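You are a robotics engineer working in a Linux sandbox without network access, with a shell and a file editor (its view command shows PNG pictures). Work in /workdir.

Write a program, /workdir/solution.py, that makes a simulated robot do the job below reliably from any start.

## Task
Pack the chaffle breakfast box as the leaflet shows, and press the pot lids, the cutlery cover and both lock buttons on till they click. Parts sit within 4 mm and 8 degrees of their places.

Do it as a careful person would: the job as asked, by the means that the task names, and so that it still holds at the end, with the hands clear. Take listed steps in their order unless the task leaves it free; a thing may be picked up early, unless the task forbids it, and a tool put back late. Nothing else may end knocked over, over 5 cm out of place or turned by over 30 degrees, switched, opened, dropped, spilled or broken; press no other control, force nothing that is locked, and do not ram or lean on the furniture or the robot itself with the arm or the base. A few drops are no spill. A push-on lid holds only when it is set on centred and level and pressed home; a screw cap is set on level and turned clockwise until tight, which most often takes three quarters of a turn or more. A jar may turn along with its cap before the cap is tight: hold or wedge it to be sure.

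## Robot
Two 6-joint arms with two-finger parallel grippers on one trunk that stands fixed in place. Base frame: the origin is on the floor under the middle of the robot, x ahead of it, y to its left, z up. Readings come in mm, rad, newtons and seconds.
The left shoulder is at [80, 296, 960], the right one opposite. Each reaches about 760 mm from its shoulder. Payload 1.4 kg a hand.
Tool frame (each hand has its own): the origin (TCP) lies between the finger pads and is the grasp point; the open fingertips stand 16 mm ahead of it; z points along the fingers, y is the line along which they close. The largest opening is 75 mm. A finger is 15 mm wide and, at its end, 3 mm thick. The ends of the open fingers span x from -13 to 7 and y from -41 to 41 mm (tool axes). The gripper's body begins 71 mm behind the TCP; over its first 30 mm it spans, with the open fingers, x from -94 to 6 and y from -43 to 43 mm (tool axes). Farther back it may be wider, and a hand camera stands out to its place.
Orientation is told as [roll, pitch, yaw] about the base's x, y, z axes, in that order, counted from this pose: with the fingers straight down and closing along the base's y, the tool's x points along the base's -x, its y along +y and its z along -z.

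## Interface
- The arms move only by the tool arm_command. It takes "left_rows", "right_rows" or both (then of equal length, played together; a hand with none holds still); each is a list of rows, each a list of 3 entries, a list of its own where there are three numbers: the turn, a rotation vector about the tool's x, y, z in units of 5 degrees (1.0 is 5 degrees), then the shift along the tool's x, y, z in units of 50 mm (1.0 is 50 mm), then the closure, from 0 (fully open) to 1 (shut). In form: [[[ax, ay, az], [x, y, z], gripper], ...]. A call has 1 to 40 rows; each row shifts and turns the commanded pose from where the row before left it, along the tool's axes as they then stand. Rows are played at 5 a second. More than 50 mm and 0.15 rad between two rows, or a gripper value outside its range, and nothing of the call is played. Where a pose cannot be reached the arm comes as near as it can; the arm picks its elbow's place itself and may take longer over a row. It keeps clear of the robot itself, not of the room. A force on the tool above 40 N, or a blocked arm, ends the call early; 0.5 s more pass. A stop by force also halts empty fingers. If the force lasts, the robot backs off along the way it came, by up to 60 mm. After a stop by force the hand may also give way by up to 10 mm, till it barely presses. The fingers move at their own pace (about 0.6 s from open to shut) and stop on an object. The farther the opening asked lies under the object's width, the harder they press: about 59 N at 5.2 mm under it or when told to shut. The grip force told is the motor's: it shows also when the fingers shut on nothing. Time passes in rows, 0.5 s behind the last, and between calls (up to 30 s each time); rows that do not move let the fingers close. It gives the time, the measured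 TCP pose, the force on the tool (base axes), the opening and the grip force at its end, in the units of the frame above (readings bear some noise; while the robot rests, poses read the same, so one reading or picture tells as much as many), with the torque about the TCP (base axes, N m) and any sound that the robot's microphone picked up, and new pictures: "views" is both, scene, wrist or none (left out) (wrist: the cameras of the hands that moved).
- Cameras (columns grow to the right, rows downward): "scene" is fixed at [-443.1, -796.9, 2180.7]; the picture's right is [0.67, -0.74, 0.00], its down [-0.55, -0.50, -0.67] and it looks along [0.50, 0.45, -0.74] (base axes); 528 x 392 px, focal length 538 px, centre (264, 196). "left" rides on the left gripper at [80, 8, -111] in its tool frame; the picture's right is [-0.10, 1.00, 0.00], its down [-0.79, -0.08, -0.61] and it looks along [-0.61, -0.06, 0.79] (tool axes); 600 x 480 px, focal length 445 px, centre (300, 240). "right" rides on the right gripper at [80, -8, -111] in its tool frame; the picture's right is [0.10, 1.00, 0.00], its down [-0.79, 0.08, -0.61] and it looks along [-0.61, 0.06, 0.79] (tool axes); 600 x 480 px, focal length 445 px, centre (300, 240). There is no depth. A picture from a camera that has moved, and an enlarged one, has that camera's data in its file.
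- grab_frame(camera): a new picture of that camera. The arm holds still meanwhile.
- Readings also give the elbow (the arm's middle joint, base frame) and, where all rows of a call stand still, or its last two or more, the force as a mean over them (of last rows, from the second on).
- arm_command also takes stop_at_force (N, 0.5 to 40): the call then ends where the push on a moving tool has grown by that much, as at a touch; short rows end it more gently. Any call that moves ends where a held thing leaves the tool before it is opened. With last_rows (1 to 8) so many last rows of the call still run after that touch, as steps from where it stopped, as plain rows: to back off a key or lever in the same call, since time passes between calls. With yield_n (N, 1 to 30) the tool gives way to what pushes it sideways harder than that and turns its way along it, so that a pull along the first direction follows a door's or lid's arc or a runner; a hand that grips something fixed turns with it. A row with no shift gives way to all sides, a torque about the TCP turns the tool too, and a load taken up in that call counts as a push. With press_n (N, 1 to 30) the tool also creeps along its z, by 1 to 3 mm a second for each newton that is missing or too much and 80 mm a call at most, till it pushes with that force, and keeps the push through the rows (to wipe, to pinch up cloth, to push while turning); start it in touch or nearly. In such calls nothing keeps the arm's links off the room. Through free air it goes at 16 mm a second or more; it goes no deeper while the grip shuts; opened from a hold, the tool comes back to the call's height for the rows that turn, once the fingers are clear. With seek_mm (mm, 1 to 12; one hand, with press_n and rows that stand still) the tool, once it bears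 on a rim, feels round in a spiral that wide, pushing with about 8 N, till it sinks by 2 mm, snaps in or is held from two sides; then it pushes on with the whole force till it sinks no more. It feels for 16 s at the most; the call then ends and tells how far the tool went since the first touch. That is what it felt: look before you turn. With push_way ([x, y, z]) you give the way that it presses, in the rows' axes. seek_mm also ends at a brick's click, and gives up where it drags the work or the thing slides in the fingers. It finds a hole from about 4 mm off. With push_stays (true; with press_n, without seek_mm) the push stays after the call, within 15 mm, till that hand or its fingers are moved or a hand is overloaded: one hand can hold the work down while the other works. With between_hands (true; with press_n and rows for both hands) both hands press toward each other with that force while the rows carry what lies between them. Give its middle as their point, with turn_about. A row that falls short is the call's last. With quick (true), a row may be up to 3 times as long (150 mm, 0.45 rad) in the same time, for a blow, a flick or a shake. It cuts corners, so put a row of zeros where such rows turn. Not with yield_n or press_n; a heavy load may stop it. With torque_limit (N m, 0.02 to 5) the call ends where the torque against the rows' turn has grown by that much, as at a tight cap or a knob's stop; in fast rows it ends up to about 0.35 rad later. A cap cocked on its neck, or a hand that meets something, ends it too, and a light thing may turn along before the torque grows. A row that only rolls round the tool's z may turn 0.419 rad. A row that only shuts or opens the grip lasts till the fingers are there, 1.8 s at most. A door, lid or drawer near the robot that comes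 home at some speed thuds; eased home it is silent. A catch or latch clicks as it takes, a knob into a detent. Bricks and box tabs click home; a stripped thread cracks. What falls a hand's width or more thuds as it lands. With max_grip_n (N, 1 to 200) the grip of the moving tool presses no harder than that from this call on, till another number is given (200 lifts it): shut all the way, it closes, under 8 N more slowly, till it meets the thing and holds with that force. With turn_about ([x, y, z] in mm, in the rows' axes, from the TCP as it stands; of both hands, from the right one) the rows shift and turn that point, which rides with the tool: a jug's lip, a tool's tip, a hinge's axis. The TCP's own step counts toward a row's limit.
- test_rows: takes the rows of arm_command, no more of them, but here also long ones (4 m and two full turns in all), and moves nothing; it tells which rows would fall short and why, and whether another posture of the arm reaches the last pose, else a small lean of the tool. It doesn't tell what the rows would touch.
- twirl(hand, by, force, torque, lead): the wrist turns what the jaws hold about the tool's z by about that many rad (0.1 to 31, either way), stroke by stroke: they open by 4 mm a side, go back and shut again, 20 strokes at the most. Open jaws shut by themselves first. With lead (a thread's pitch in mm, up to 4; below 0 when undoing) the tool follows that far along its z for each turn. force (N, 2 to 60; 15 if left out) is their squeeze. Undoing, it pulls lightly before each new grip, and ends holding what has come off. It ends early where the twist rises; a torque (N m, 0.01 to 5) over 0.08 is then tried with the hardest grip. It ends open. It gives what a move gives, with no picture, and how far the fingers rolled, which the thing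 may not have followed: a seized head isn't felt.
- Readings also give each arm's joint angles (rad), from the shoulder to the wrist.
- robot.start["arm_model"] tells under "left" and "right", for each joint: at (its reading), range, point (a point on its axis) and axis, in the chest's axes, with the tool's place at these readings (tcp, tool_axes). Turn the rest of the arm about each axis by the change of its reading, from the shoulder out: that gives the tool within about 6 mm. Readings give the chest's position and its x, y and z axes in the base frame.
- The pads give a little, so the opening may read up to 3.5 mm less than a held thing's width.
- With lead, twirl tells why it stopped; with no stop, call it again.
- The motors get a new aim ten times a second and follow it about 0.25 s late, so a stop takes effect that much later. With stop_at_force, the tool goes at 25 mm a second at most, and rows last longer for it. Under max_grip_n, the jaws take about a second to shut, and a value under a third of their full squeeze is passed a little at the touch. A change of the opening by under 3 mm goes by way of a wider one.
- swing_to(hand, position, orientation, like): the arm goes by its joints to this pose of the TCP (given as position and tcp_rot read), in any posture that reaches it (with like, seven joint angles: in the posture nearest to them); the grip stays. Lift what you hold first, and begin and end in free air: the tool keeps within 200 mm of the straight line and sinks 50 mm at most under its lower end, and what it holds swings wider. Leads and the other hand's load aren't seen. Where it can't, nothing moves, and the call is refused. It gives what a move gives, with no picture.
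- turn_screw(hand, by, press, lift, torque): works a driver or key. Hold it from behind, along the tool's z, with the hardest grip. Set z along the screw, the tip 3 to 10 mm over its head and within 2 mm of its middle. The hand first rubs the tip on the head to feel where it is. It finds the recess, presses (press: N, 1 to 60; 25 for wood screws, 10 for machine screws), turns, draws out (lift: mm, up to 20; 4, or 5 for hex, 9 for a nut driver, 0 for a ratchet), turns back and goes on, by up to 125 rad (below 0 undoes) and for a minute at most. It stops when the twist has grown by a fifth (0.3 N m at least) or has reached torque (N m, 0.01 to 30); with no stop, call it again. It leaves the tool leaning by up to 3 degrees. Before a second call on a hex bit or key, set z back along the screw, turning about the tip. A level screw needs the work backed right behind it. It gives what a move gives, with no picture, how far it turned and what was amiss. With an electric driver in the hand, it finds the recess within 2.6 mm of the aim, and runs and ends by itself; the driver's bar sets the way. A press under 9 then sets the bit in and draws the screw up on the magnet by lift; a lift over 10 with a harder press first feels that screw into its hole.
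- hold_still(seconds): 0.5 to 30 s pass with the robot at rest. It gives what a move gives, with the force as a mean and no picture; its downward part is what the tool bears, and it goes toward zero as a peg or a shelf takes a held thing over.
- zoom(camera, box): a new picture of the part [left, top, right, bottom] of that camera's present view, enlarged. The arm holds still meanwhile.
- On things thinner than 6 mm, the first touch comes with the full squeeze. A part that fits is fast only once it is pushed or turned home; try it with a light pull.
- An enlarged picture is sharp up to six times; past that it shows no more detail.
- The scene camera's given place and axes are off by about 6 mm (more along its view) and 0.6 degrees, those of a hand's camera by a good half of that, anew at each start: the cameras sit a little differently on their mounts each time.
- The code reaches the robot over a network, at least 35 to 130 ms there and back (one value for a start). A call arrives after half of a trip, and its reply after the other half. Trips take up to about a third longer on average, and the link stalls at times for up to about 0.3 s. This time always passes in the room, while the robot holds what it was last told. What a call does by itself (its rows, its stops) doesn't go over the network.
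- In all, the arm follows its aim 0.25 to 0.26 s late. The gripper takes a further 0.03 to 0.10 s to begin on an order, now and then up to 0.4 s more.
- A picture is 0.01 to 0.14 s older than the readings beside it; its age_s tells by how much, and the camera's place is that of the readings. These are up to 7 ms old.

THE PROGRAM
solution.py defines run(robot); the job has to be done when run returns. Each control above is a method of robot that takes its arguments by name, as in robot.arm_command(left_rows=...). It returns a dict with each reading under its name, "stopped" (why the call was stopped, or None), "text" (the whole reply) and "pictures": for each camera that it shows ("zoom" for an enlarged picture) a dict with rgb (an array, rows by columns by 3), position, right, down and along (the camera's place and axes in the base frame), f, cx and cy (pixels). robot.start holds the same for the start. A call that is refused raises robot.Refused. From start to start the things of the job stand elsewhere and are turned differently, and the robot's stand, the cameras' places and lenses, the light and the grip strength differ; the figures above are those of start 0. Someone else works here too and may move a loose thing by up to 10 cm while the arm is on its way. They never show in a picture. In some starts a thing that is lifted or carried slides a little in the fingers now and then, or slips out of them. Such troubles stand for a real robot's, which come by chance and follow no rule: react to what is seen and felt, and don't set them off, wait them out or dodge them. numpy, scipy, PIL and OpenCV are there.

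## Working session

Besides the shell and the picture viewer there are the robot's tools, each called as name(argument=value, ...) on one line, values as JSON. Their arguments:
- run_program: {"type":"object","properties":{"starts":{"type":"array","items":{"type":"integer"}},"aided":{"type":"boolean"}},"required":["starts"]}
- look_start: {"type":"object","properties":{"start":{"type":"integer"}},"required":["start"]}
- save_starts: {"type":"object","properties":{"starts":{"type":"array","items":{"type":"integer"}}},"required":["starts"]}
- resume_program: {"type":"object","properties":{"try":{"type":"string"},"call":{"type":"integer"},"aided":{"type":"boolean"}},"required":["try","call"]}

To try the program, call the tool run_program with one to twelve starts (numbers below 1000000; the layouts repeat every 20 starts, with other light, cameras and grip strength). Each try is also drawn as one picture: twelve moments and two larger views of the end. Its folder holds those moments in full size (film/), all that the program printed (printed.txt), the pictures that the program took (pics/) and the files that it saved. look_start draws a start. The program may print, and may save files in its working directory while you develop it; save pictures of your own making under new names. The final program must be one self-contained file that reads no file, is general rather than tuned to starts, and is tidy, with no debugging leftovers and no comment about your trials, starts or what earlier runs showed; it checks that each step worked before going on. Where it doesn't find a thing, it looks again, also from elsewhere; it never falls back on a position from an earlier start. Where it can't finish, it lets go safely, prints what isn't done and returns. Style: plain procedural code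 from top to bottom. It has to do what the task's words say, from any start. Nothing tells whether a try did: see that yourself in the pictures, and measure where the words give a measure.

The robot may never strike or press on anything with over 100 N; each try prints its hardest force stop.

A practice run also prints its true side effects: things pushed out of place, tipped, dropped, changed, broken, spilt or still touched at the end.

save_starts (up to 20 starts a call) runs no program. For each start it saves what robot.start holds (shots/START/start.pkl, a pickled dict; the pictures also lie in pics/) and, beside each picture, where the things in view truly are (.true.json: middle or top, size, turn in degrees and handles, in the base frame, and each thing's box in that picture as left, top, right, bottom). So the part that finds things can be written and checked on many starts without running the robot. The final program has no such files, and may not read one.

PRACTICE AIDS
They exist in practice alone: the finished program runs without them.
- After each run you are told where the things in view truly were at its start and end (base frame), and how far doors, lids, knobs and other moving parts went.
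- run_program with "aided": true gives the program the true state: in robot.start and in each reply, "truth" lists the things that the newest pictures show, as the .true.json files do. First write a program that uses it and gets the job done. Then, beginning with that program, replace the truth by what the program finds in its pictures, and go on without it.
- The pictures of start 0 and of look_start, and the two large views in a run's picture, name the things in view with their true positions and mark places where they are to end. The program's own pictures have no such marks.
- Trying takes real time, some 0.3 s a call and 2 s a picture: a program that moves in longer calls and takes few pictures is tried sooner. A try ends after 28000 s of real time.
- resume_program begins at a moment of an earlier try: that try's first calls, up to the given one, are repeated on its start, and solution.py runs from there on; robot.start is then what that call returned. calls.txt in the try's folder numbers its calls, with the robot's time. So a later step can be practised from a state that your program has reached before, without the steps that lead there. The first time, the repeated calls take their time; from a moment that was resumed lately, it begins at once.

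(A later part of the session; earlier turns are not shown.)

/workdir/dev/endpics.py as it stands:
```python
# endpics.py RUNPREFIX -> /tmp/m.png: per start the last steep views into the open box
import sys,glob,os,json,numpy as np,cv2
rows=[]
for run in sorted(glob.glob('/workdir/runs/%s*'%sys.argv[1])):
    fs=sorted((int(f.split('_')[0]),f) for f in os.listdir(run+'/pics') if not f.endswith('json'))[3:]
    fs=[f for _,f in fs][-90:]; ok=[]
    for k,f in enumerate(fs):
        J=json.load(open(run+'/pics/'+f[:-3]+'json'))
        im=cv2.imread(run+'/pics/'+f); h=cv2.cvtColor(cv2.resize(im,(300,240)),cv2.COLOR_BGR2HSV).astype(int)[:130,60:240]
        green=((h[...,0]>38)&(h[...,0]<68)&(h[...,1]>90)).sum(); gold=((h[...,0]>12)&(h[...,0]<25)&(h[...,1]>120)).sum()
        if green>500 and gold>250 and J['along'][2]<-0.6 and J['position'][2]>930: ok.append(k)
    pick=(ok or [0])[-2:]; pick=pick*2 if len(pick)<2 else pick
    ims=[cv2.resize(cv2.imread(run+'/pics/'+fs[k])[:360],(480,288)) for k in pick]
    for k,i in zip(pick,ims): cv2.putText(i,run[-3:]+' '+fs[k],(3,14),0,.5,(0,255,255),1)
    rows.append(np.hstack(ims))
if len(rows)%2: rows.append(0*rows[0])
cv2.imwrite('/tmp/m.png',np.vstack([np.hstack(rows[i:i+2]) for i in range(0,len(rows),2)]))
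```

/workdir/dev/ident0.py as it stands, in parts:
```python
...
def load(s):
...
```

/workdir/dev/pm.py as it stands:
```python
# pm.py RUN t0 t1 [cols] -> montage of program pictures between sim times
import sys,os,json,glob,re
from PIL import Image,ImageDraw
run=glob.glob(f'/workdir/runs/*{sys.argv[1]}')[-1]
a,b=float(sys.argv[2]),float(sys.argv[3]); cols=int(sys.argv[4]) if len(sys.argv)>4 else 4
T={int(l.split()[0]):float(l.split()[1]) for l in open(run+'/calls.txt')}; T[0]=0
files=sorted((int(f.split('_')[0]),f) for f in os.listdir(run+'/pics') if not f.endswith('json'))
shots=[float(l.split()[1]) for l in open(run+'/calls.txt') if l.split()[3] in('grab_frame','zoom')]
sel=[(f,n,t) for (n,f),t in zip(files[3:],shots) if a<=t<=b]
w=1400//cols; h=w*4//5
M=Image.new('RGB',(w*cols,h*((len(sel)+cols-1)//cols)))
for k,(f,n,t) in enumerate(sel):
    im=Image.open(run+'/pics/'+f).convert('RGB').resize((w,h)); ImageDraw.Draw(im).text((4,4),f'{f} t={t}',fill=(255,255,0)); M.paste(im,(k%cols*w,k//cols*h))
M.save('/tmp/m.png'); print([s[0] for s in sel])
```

View /tmp/e1.png

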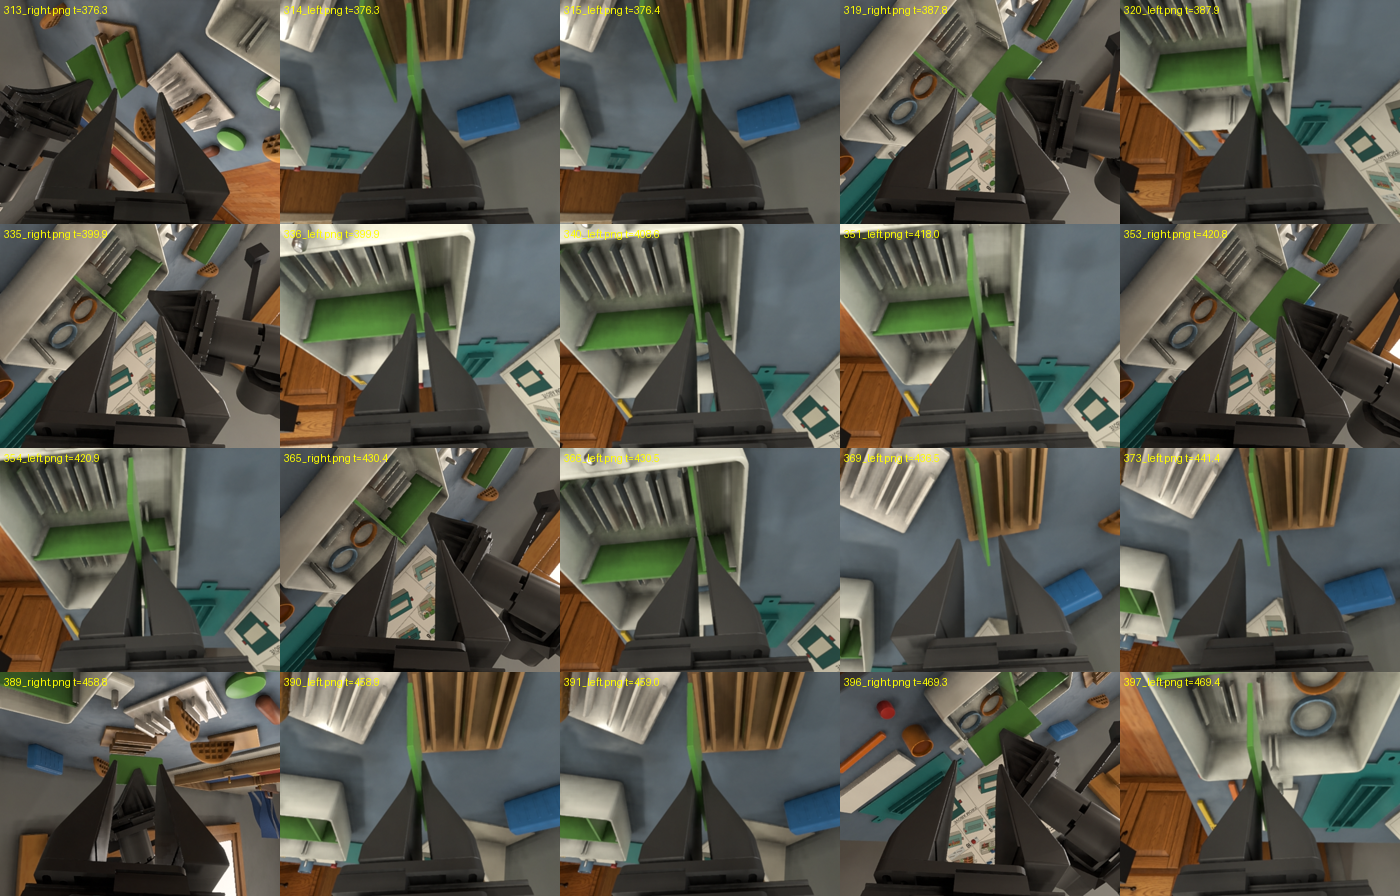

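View /tmp/e2.png

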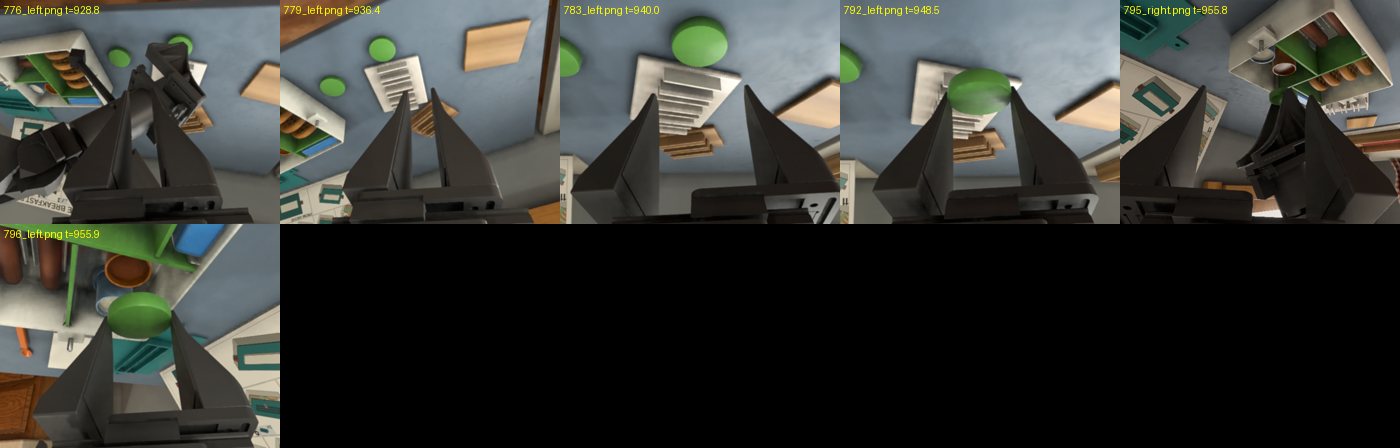

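View /tmp/e3.png

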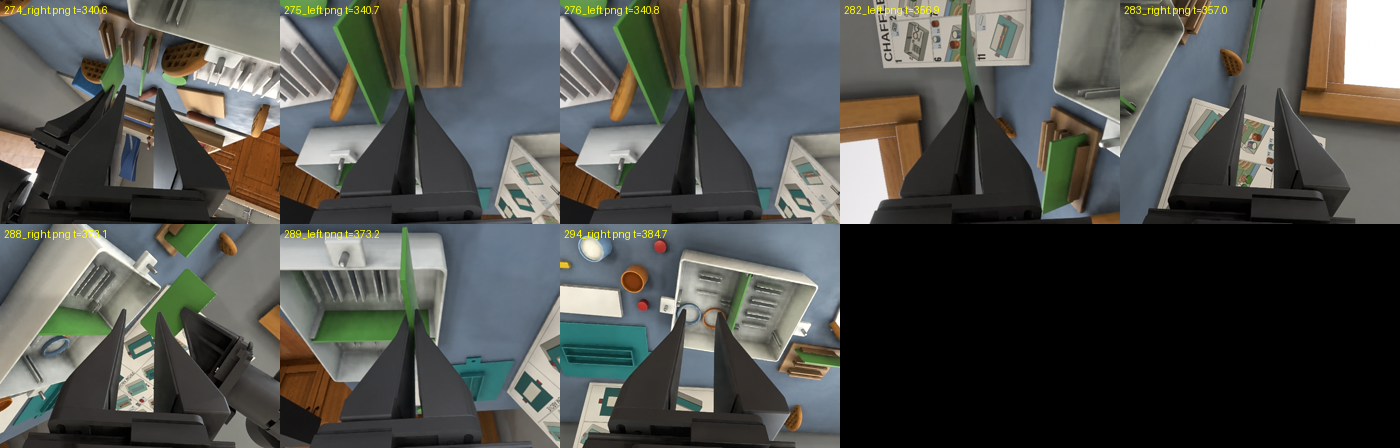

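View /tmp/e4.png

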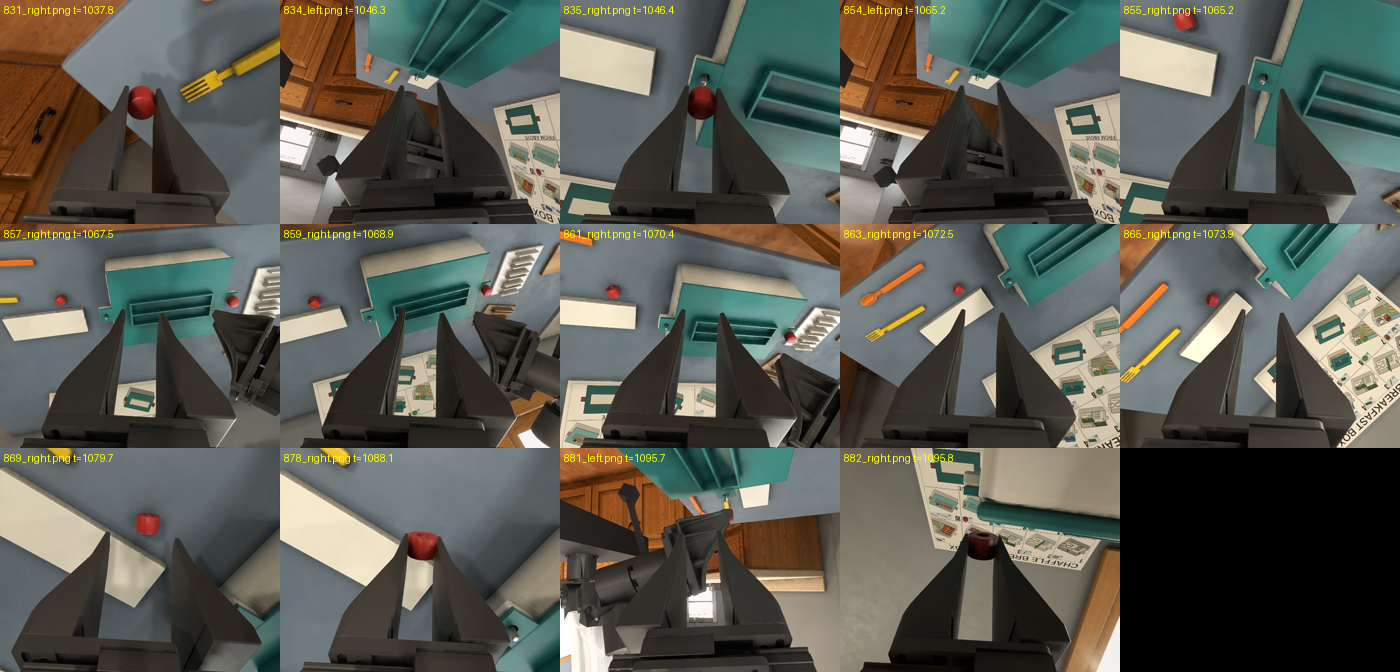

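```bash
cd /workdir; python3 dev/lint.py; cmp solution.py /tmp/solution_043.py && echo same; grep -n "^import\|^from" solution.py; grep -n -i "open(\|pickle\|imwrite\|np.load\|np.save\|truth\|debug\|TODO\|trial\|start [0-9]\|run [0-9]\|sleep" solution.py; grep -n "print(" solution.py; grep -c "#" solution.py; sed -n 1,30p solution.py; tail -75 solution.py
```

```text
unused top ['run']
dups ['KINDS']
long lines 0 150
Counter({'box': 21, 'heard': 10, 'table': 7, 'fixtures': 6, 'robot': 4, 'time': 2})
same
7:import contextlib
8:import itertools
9:import re
10:from collections import Counter
12:import cv2
13:import numpy as np
14:from scipy.linalg import block_diag
15:from scipy.spatial import ConvexHull
16:from scipy.spatial.transform import Rotation
1026:    """Improves candidate poses by trial; the columns of spread are the moves that are tried."""
2911:    print(f'trying again at {WORLD["time"]:.0f} s, because {trouble}')
3206:    print('packed:', ', '.join(notes))
3208:    print('not done: ' + ', '.join(left.elements()) if left else 'the job is done')
3221:        print('stopped, because', trouble)
21
"""Packs the chaffle breakfast box.

Lengths are in mm and poses are 4 x 4 matrices in the base frame. The box serves to calibrate
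both arms. Parts are found by colour and tracked by their outlines; every pick and every
placing is planned against a height map of the table and checked in new pictures.
"""
import contextlib
import itertools
import re
from collections import Counter

import cv2
import numpy as np
from scipy.linalg import block_diag
from scipy.spatial import ConvexHull
from scipy.spatial.transform import Rotation

DEG = np.pi / 180
RANDOM = np.random.default_rng(0)


class Setback(Exception):
    """A step did not work and has to be tried anew."""


TROUBLES = (Setback, ValueError, IndexError, cv2.error)      # the others come of fits and plans with nothing to go on


# ---------------------------------------------------------------- poses

        part['done'] = False
    return [(part['kind'], 'box', part['seat']) for part in suspects]


def do_step(name, on, seat):
    """One step of the leaflet, with the part of its kind that is best to be had."""
    box, base = WORLD['box'], next(part for part in PARTS if part['kind'] == on)
    if 'place' not in box or norm((box['pose'] - box['place'])[:2, 3]) > 25:
        bring_box_near(name)
    for stray in [part for part in held() if part['kind'] != name]:
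        park(stray, list(SIDE))

    def distance(part):
        return min(norm(centre_of(part) - shoulder(hand)) for hand in SIDE) * (-1 if 'divider' in name else 1)
    waiting = [part for part in PARTS if part['kind'] == name and not part.get('done')]
    if all(part['pose'] is None for part in waiting):
        look_for(waiting[0])
    waiting = [part for part in waiting if part['pose'] is not None]
    part = min(waiting, key=lambda part: (not part['hand'], part.get('on') is not base, distance(part)))
    if name == 'lid' and not part['hand'] and part['pose'][1, 0] > 0:
        part['pose'] = part['pose'] @ about(2, np.pi)
    pack(part, base, seat)


def make_ready():
    """Finds the box, calibrates both arms on it and takes stock of the table."""
    persist(find_box)
    for hand in ('right', 'left'):
        persist(calibrate_arm, hand)
        persist(travel, hand, home(hand))
    persist(take_stock, tries=3)


def make_safe():
    """Sets down what the hands hold, if need be right where they are, and takes them clear of the table."""
    for hand, arm in ARMS.items():
        with contextlib.suppress(*TROUBLES):
            if arm['part']:
                persist(park, arm['part'], [hand], tries=2)
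        with contextlib.suppress(*TROUBLES):
            if arm['part']:
                height = apply(tool_pose(hand), carried(hand))[:, 2].min() - TABLE
                lower(hand, shift(z=-height) @ tool_pose(hand), np.arange(height, -4, -8))
        with contextlib.suppress(*TROUBLES):
            grip(hand, max(arm['opening'], arm['part']['width'] + 12 if arm['part'] else 0))
            arm['part'] = None
            if headroom(hand, true_joints(hand)[None], relief())[0] < 0:
                rise(hand, 20)
            travel(hand, home(hand))


def report():
    """Prints how far each packed part was off its place when last seen, and what is not done."""
    packed, notes = [part for part in PARTS if part.get('done')], []
    for part in packed:
        miss, angle = seat_error(part, part['on']['pose'] @ part['seat'])
        notes.append(f'{part["kind"]} clicked' if part.get('clicked') else f'{part["kind"]} {norm(miss):.1f} mm/{angle:.0f} deg')
    print('packed:', ', '.join(notes))
    left = Counter(step[0] for step in STEPS) - Counter(part['kind'] for part in packed)
    print('not done: ' + ', '.join(left.elements()) if left else 'the job is done')


def run(robot):
    try:
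        begin(robot)
        make_ready()
        for step in STEPS:
            for earlier in persist(misplaced) if step[0] == 'lid' else ():
                persist(do_step, *earlier)
            persist(do_step, *step)
            persist(press_anew)
    except Exception as trouble:
        print('stopped, because', trouble)
    make_safe()
    report()
```

run_program(starts=[261,262,256,257])

```text
start 261: the program ran to its end; ended at 1269 s after 963 calls; force stops 0; side effects: none; picture: runs/045_start261/film.png
truly, at the start (base frame, mm): breakfast box middle [579.0, 3.0, 778.0], turned -91.0 degrees; long divider middle [660.0, 260.0, 775.0], turned -90.0 degrees; short divider middle [628.0, 260.0, 775.0], turned -90.0 degrees; short divider middle [596.0, 260.0, 775.0], turned -90.0 degrees; ice pack middle [743.0, 340.0, 766.0], turned -177.0 degrees; chaffle half middle [758.0, 228.0, 763.0], turned 85.0 degrees; chaffle half middle [547.0, 210.0, 763.0], turned 82.0 degrees; chaffle half middle [472.0, 480.0, 768.0], turned 29.0 degrees; chaffle half middle [328.0, 200.0, 763.0], turned -65.0 degrees; sausage link middle [332.0, 74.0, 750.0], turned -87.0 degrees; sausage link middle [604.0, 529.0, 750.0], turned -179.0 degrees; syrup pot middle [387.0, 93.0, 759.0], turned -135.0 degrees; cream cheese pot middle [340.0, -95.0, 759.0], turned -96.0 degrees; breakfast box lid middle [591.0, -303.0, 748.0], turned -90.0 degrees; travel fork middle [384.0, -381.0, 744.0], turned -89.0 degrees; travel spoon middle [339.0, -430.0, 744.0], turned 87.0 degrees
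truly, at the end (base frame, mm): breakfast box middle [446.0, 16.0, 778.0], turned -92.0 degrees; breakfast box lid middle [446.0, 15.0, 810.0], turned -92.0 degrees; travel fork middle [458.0, 16.0, 811.0], turned -92.0 degrees; travel spoon middle [433.0, 15.0, 811.0], turned -92.0 degrees; cutlery cover middle [446.0, 15.0, 816.0], turned -92.0 degrees; lock button middle [451.0, 138.0, 815.0], turned 17.0 degrees; lock button middle [441.0, -107.0, 815.0], turned 166.0 degrees; sausage board middle [405.0, 392.0, 744.0], turned -72.0 degrees; toast rack middle [448.0, 240.0, 751.0], turned -90.0 degrees; divider stand middle [605.0, 257.0, 752.0], turned -71.0 degrees
trying again at 347 s, because the box is not where it was
trying again at 1140 s, because the fork is not where it was
trying again at 1148 s, because no hand can get hold of the fork
packed: long divider 1.8 mm/0 deg, short divider 1.1 mm/1 deg, short divider 1.0 mm/0 deg, lid 0.1 mm/0 deg, ice pack 2.4 mm/0 deg, cover clicked, cheese pot 0.8 mm/0 deg, syrup pot 1.5 mm/0 deg, fork 1.6 mm/0 deg, pot lid clicked, pot lid clicked, button clicked, button clicked, chaffle 1.6 mm/0 deg, chaffle 0.9 mm/2 deg, chaffle 1.3 mm/1 deg, chaffle 1.6 mm/1 deg, sausage 0.3 mm/1 deg, sausage 1.4 mm/1 deg, spoon 1.0 mm/0 deg
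the job is done

start 262: the program ran to its end; ended at 1357 s after 1010 calls; force stops 0; side effects: none; picture: runs/045_start262/film.png
truly, at the start (base frame, mm): breakfast box middle [563.0, -110.0, 778.0], turned -90.0 degrees; long divider middle [745.0, 158.0, 775.0], turned -79.0 degrees; short divider middle [713.0, 152.0, 775.0], turned -79.0 degrees; short divider middle [682.0, 146.0, 775.0], turned -79.0 degrees; ice pack middle [675.0, 291.0, 766.0], turned 119.0 degrees; chaffle half middle [401.0, 253.0, 769.0], turned -141.0 degrees; chaffle half middle [328.0, 308.0, 763.0], turned 79.0 degrees; chaffle half middle [332.0, 146.0, 763.0], turned 100.0 degrees; chaffle half middle [753.0, 307.0, 763.0], turned 61.0 degrees; sausage link middle [485.0, 367.0, 759.0], turned 43.0 degrees; sausage link middle [506.0, 239.0, 750.0], turned 178.0 degrees; syrup pot middle [431.0, 16.0, 759.0], turned -121.0 degrees; cream cheese pot middle [387.0, -48.0, 759.0], turned -85.0 degrees; breakfast box lid middle [598.0, -400.0, 748.0], turned -90.0 degrees; travel fork middle [370.0, -448.0, 744.0], turned -118.0 degrees; travel spoon middle [383.0, -189.0, 744.0], turned 9.0 degrees
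truly, at the end (base frame, mm): breakfast box middle [414.0, -68.0, 778.0], turned -91.0 degrees; breakfast box lid middle [414.0, -69.0, 810.0], turned -91.0 degrees; travel fork middle [425.0, -70.0, 811.0], turned -91.0 degrees; travel spoon middle [402.0, -69.0, 811.0], turned -91.0 degrees; cutlery cover middle [414.0, -69.0, 816.0], turned -92.0 degrees; lock button middle [417.0, 55.0, 815.0], turned -76.0 degrees; lock button middle [411.0, -191.0, 815.0], turned -70.0 degrees; sausage board middle [453.0, 318.0, 744.0], turned -107.0 degrees; toast rack middle [448.0, 140.0, 751.0], turned -90.0 degrees; linen caddy middle [553.0, 660.0, 771.0], turned -90.0 degrees
trying again at 394 s, because the short divider sits askew
trying again at 621 s, because the ice pack sits askew
trying again at 646 s, because the ice pack sits askew
trying again at 1225 s, because the spoon is not where it was
packed: long divider 0.5 mm/0 deg, short divider 0.7 mm/0 deg, short divider 1.9 mm/0 deg, lid 0.1 mm/0 deg, ice pack 3.6 mm/0 deg, cover clicked, cheese pot 0.7 mm/0 deg, syrup pot 1.0 mm/0 deg, fork 1.4 mm/0 deg, pot lid clicked, pot lid clicked, button clicked, button clicked, chaffle 2.1 mm/1 deg, chaffle 2.6 mm/0 deg, chaffle 3.4 mm/0 deg, chaffle 2.4 mm/1 deg, sausage 2.4 mm/0 deg, sausage 2.5 mm/0 deg, spoon 2.4 mm/0 deg
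the job is done

start 256: the program ran to its end; ended at 1187 s after 849 calls; force stops 0; side effects: none; picture: runs/045_start256/film.png
truly, at the start (base frame, mm): breakfast box middle [570.0, -109.0, 778.0], turned -89.0 degrees; long divider middle [682.0, 179.0, 775.0], turned -107.0 degrees; short divider middle [651.0, 189.0, 775.0], turned -107.0 degrees; short divider middle [621.0, 198.0, 775.0], turned -107.0 degrees; ice pack middle [735.0, 339.0, 766.0], turned 58.0 degrees; chaffle half middle [341.0, 348.0, 763.0], turned 33.0 degrees; chaffle half middle [461.0, -10.0, 763.0], turned -89.0 degrees; chaffle half middle [541.0, 174.0, 763.0], turned 98.0 degrees; chaffle half middle [633.0, 325.0, 763.0], turned 80.0 degrees; sausage link middle [379.0, 273.0, 755.0], turned 23.0 degrees; sausage link middle [540.0, 297.0, 750.0], turned -111.0 degrees; syrup pot middle [436.0, -113.0, 759.0], turned -159.0 degrees; cream cheese pot middle [346.0, 15.0, 759.0], turned -150.0 degrees; breakfast box lid middle [598.0, -400.0, 748.0], turned -90.0 degrees; travel fork middle [398.0, -465.0, 744.0], turned -89.0 degrees; travel spoon middle [342.0, -459.0, 744.0], turned -101.0 degrees
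truly, at the end (base frame, mm): breakfast box middle [414.0, -72.0, 778.0], turned -89.0 degrees; breakfast box lid middle [413.0, -71.0, 810.0], turned -89.0 degrees; travel fork middle [425.0, -72.0, 811.0], turned -89.0 degrees; travel spoon middle [401.0, -72.0, 811.0], turned -90.0 degrees; cutlery cover middle [413.0, -71.0, 816.0], turned -89.0 degrees; lock button middle [415.0, -195.0, 815.0], turned 34.0 degrees; lock button middle [412.0, 51.0, 815.0], turned 87.0 degrees; sausage board middle [445.0, 310.0, 744.0], turned -93.0 degrees; linen caddy middle [553.0, 660.0, 771.0], turned -90.0 degrees; toast rack middle [448.0, 140.0, 751.0], turned -90.0 degrees
trying again at 774 s, because the syrup pot is not where it was
packed: long divider 0.7 mm/0 deg, short divider 1.1 mm/0 deg, short divider 1.5 mm/0 deg, lid 0.0 mm/0 deg, ice pack 2.5 mm/0 deg, cover clicked, cheese pot 0.4 mm/0 deg, syrup pot 1.3 mm/0 deg, fork 0.9 mm/0 deg, pot lid clicked, pot lid clicked, button clicked, button clicked, chaffle 2.2 mm/0 deg, chaffle 2.5 mm/1 deg, chaffle 2.4 mm/1 deg, chaffle 2.9 mm/1 deg, sausage 2.7 mm/3 deg, sausage 2.4 mm/2 deg, spoon 0.9 mm/1 deg
the job is done

start 257: the program ran to its end; ended at 1057 s after 789 calls; force stops 0; side effects: none; picture: runs/045_start257/film.png
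truly, at the start (base frame, mm): breakfast box middle [532.0, -162.0, 778.0], turned 89.0 degrees; long divider middle [614.0, 127.0, 775.0], turned -88.0 degrees; short divider middle [582.0, 126.0, 775.0], turned -88.0 degrees; short divider middle [550.0, 125.0, 775.0], turned -88.0 degrees; ice pack middle [514.0, 249.0, 766.0], turned -177.0 degrees; chaffle half middle [497.0, 118.0, 763.0], turned 104.0 degrees; chaffle half middle [630.0, 296.0, 763.0], turned -129.0 degrees; chaffle half middle [785.0, 160.0, 763.0], turned -132.0 degrees; chaffle half middle [651.0, 6.0, 763.0], turned -169.0 degrees; sausage link middle [518.0, 335.0, 750.0], turned -117.0 degrees; sausage link middle [417.0, 357.0, 750.0], turned -127.0 degrees; syrup pot middle [280.0, 231.0, 759.0], turned -40.0 degrees; cream cheese pot middle [390.0, -7.0, 759.0], turned -96.0 degrees; breakfast box lid middle [548.0, -450.0, 748.0], turned -90.0 degrees; travel fork middle [344.0, -500.0, 744.0], turned -81.0 degrees; travel spoon middle [275.0, -473.0, 744.0], turned 83.0 degrees
truly, at the end (base frame, mm): breakfast box middle [429.0, -87.0, 778.0], turned 89.0 degrees; breakfast box lid middle [429.0, -86.0, 810.0], turned 89.0 degrees; travel fork middle [418.0, -85.0, 811.0], turned 89.0 degrees; travel spoon middle [441.0, -83.0, 811.0], turned 87.0 degrees; cutlery cover middle [429.0, -86.0, 816.0], turned 89.0 degrees; lock button middle [432.0, 36.0, 815.0], turned -35.0 degrees; linen caddy middle [503.0, 610.0, 771.0], turned -90.0 degrees; toast rack middle [398.0, 90.0, 751.0], turned -90.0 degrees
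trying again at 724 s, because the pot lid is not where it was
packed: long divider 0.7 mm/0 deg, short divider 0.5 mm/0 deg, short divider 1.3 mm/1 deg, lid 0.1 mm/0 deg, ice pack 2.4 mm/0 deg, cover clicked, cheese pot 0.2 mm/0 deg, syrup pot 0.9 mm/0 deg, fork 1.1 mm/0 deg, pot lid clicked, pot lid clicked, button clicked, button clicked, chaffle 1.8 mm/0 deg, chaffle 1.4 mm/0 deg, chaffle 1.7 mm/0 deg, chaffle 1.8 mm/0 deg, sausage 2.9 mm/3 deg, sausage 3.1 mm/0 deg, spoon 3.2 mm/2 deg
the job is done
```

```bash
cd /workdir; python3 dev/endpics.py 045; cp /tmp/m.png /tmp/e1.png; python3 dev/pm.py 045_start257 1000 1057 4; cp /tmp/m.png /tmp/e2.png; python3 dev/pm.py 045_start262 600 700 4; cp /tmp/m.png /tmp/e3.png; python3 dev/pm.py 045_start261 1130 1200 5; cp /tmp/m.png /tmp/e4.png; cmp solution.py runs/045_start257/solution.py && echo same
python3 - <<'E'
import json,glob
for s in (1,2,16,17):
    seen={}
    for f in glob.glob(f'/workdir/shots/{s}/**/*.true.json',recursive=True):
        J=json.load(open(f)); L=J if isinstance(J,list) else J.get('things',J)
        for t in L:
            if isinstance(t,dict) and any(k in str(t.get('name','')) for k in('board','stand','rack')): seen[t['name']]={k:v for k,v in t.items() if k in('middle','turn','turned','turn_deg')}
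    print(s,seen)
E
```

```text
['813_left.png', '814_right.png', '819_right.png', '826_right.png', '828_left.png', '829_right.png']
['479_right.png', '480_left.png', '501_right.png', '502_left.png', '506_right.png', '519_left.png', '520_right.png', '523_right.png', '534_left.png', '535_right.png', '548_left.png', '549_right.png', '564_left.png', '565_right.png']
['922_right.png', '924_right.png', '926_right.png', '928_right.png', '930_right.png', '932_right.png', '934_right.png', '936_right.png', '938_right.png', '941_right.png', '947_right.png', '951_left.png', '952_right.png', '963_left.png', '964_right.png', '969_right.png']
same
1 {}
2 {}
16 {}
17 {}
```

View /tmp/e1.png

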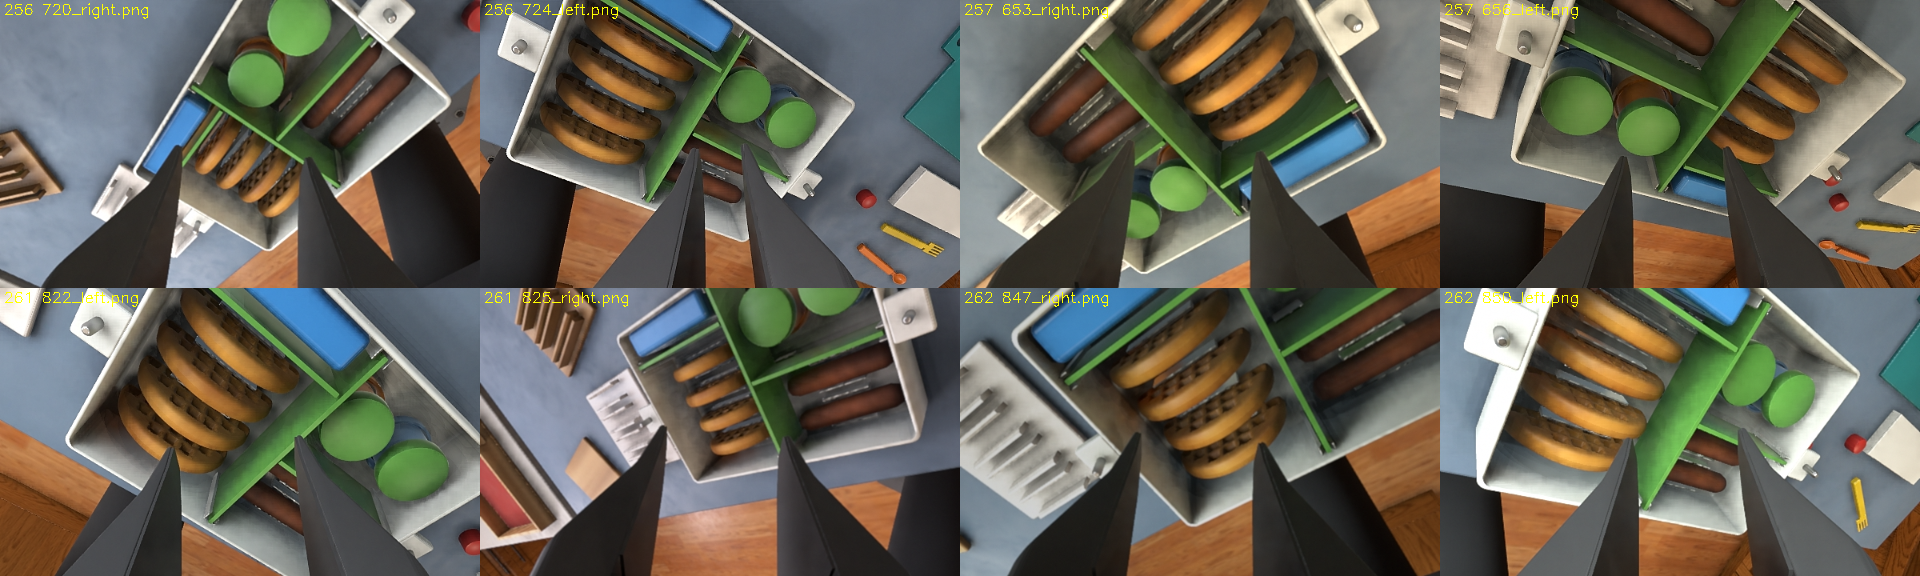

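View /tmp/e2.png

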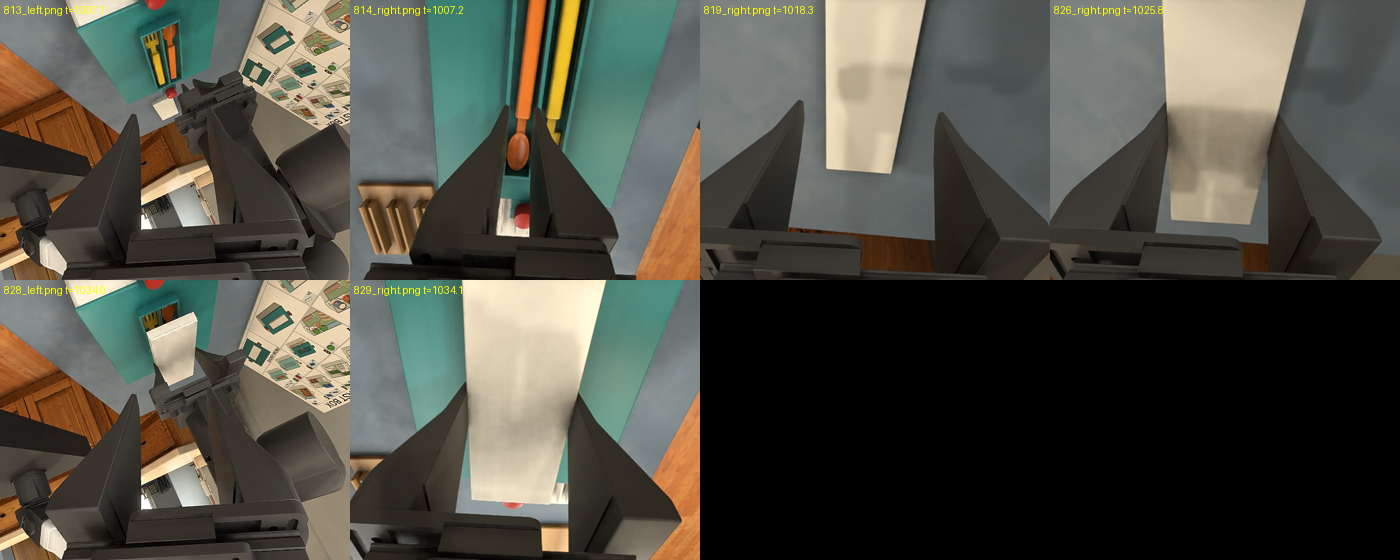

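View /tmp/e3.png

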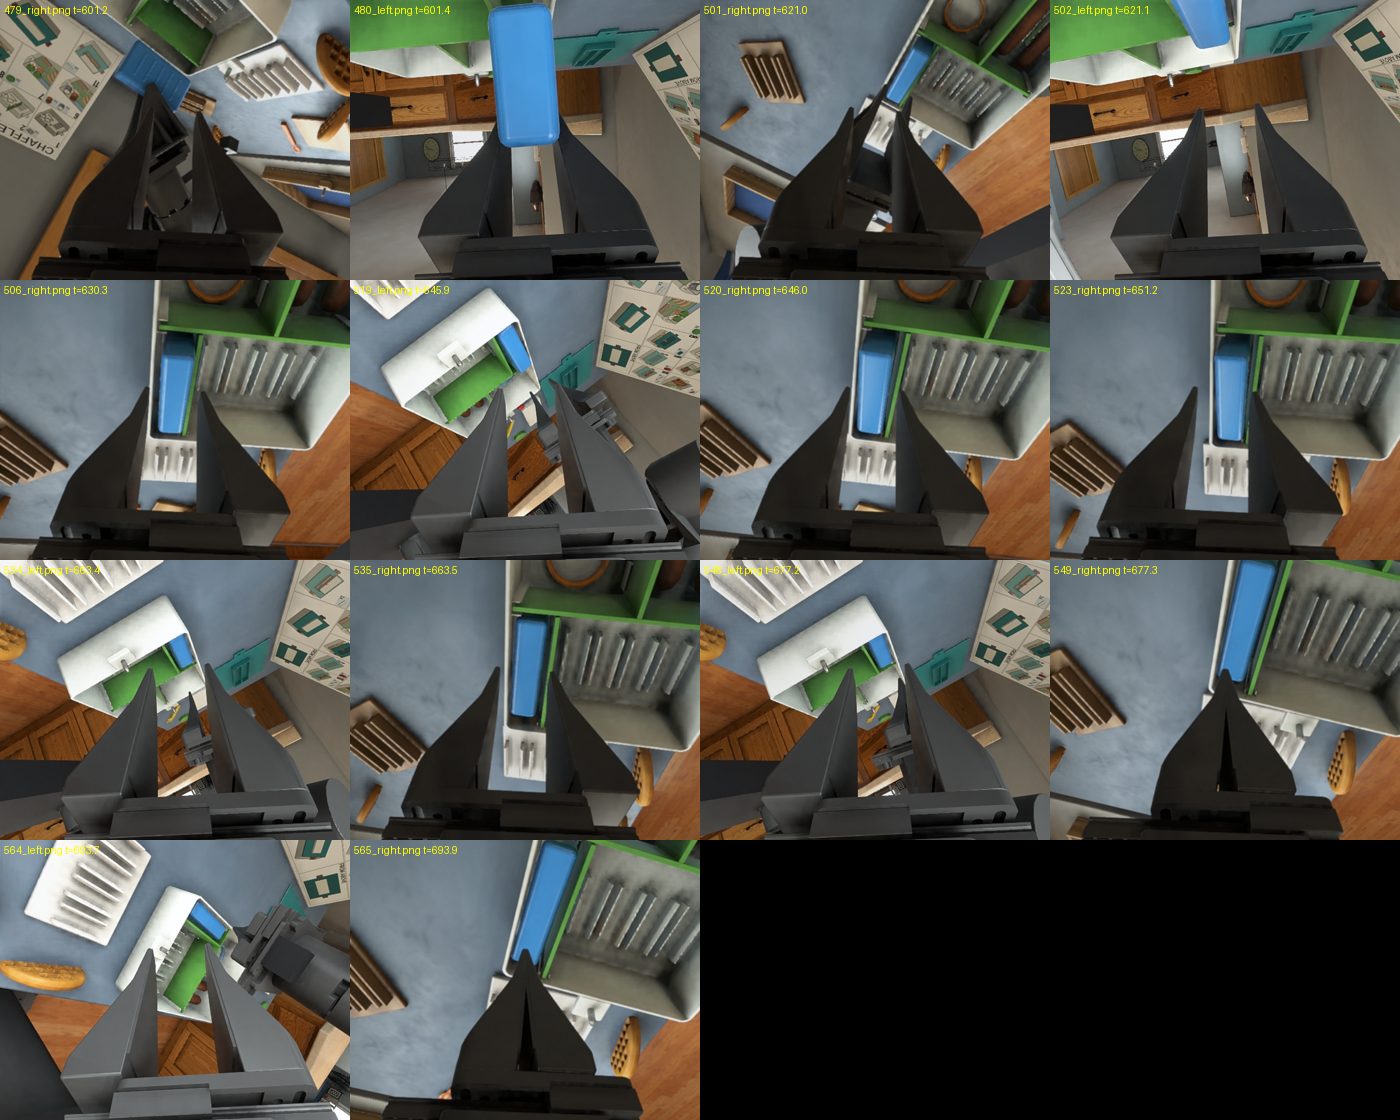

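View /tmp/e4.png

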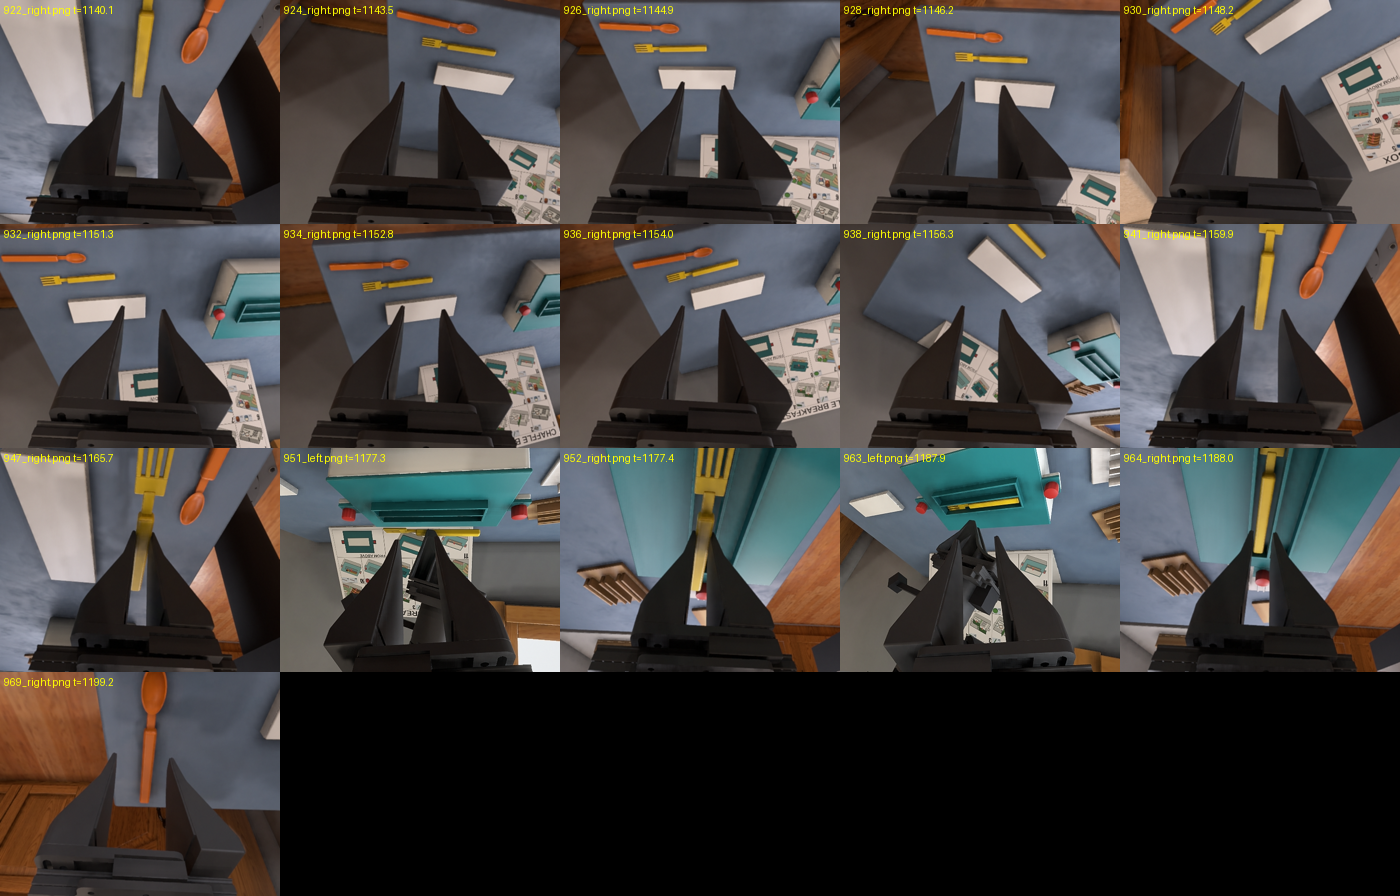

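```bash
cd /workdir; python3 - <<'E'
import json,cv2,numpy as np
run='runs/045_start262/pics/'
def ortho(name,z=748):
    J=json.load(open(run+name+'.json')); im=cv2.imread(run+name+'.png')
    xs=np.arange(860,280,-1.); ys=np.arange(400,-220,-1.)
    P=np.stack(np.broadcast_arrays(xs[:,None],ys[None,:],np.float64(z)),-1)-np.array(J['position'])
    d=P@np.array(J['along']); u=J['cx']+J['f']*(P@np.array(J['right']))/d; v=J['cy']+J['f']*(P@np.array(J['down']))/d
    o=cv2.remap(im,u.astype('f4'),v.astype('f4'),cv2.INTER_LINEAR)
    for (x,y,r) in((713,152,50),(448,140,3)): cv2.circle(o,(int(400-y),int(860-x)),r,(0,255,255),1); cv2.circle(o,(int(400-y),int(860-x)),2,(0,0,255),-1)
    a=np.radians(-79); c=np.array([400-152,860-713]); e=np.array([-np.sin(a),-np.cos(a)])*70
    cv2.line(o,tuple((c-e).astype(int).tolist()),tuple((c+e).astype(int).tolist()),(0,255,255),1)
    cv2.putText(o,name,(3,14),0,.5,(0,255,255),1); return o
cv2.imwrite('/tmp/m.png',np.hstack([ortho('501_right'),ortho('523_right')]))
E
```

```text
(no output)
```

View /tmp/m.png

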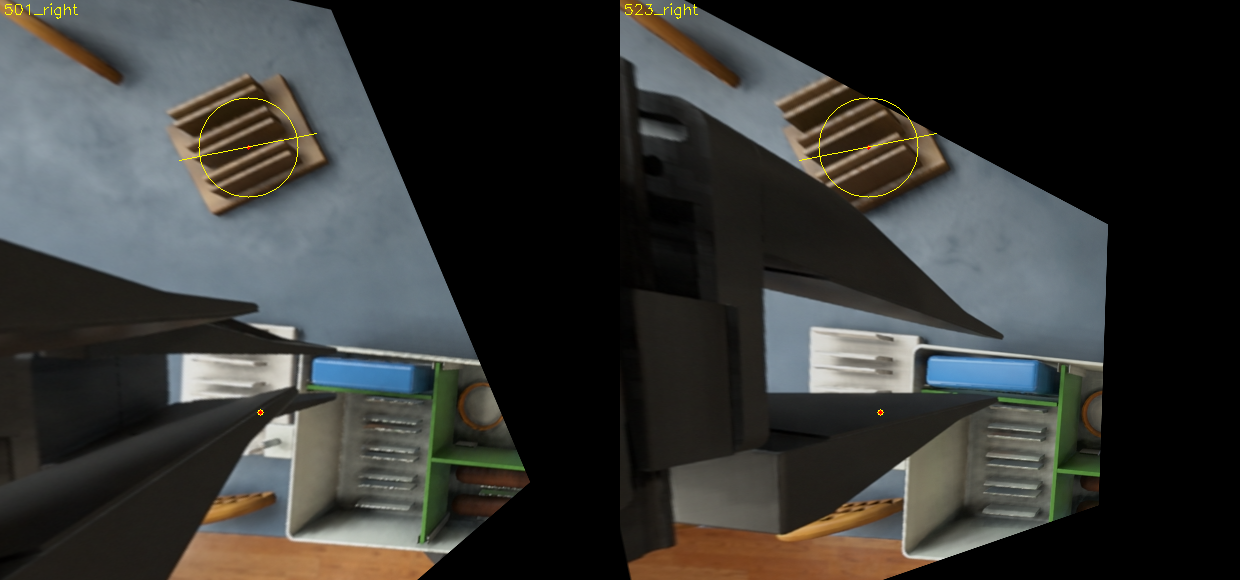

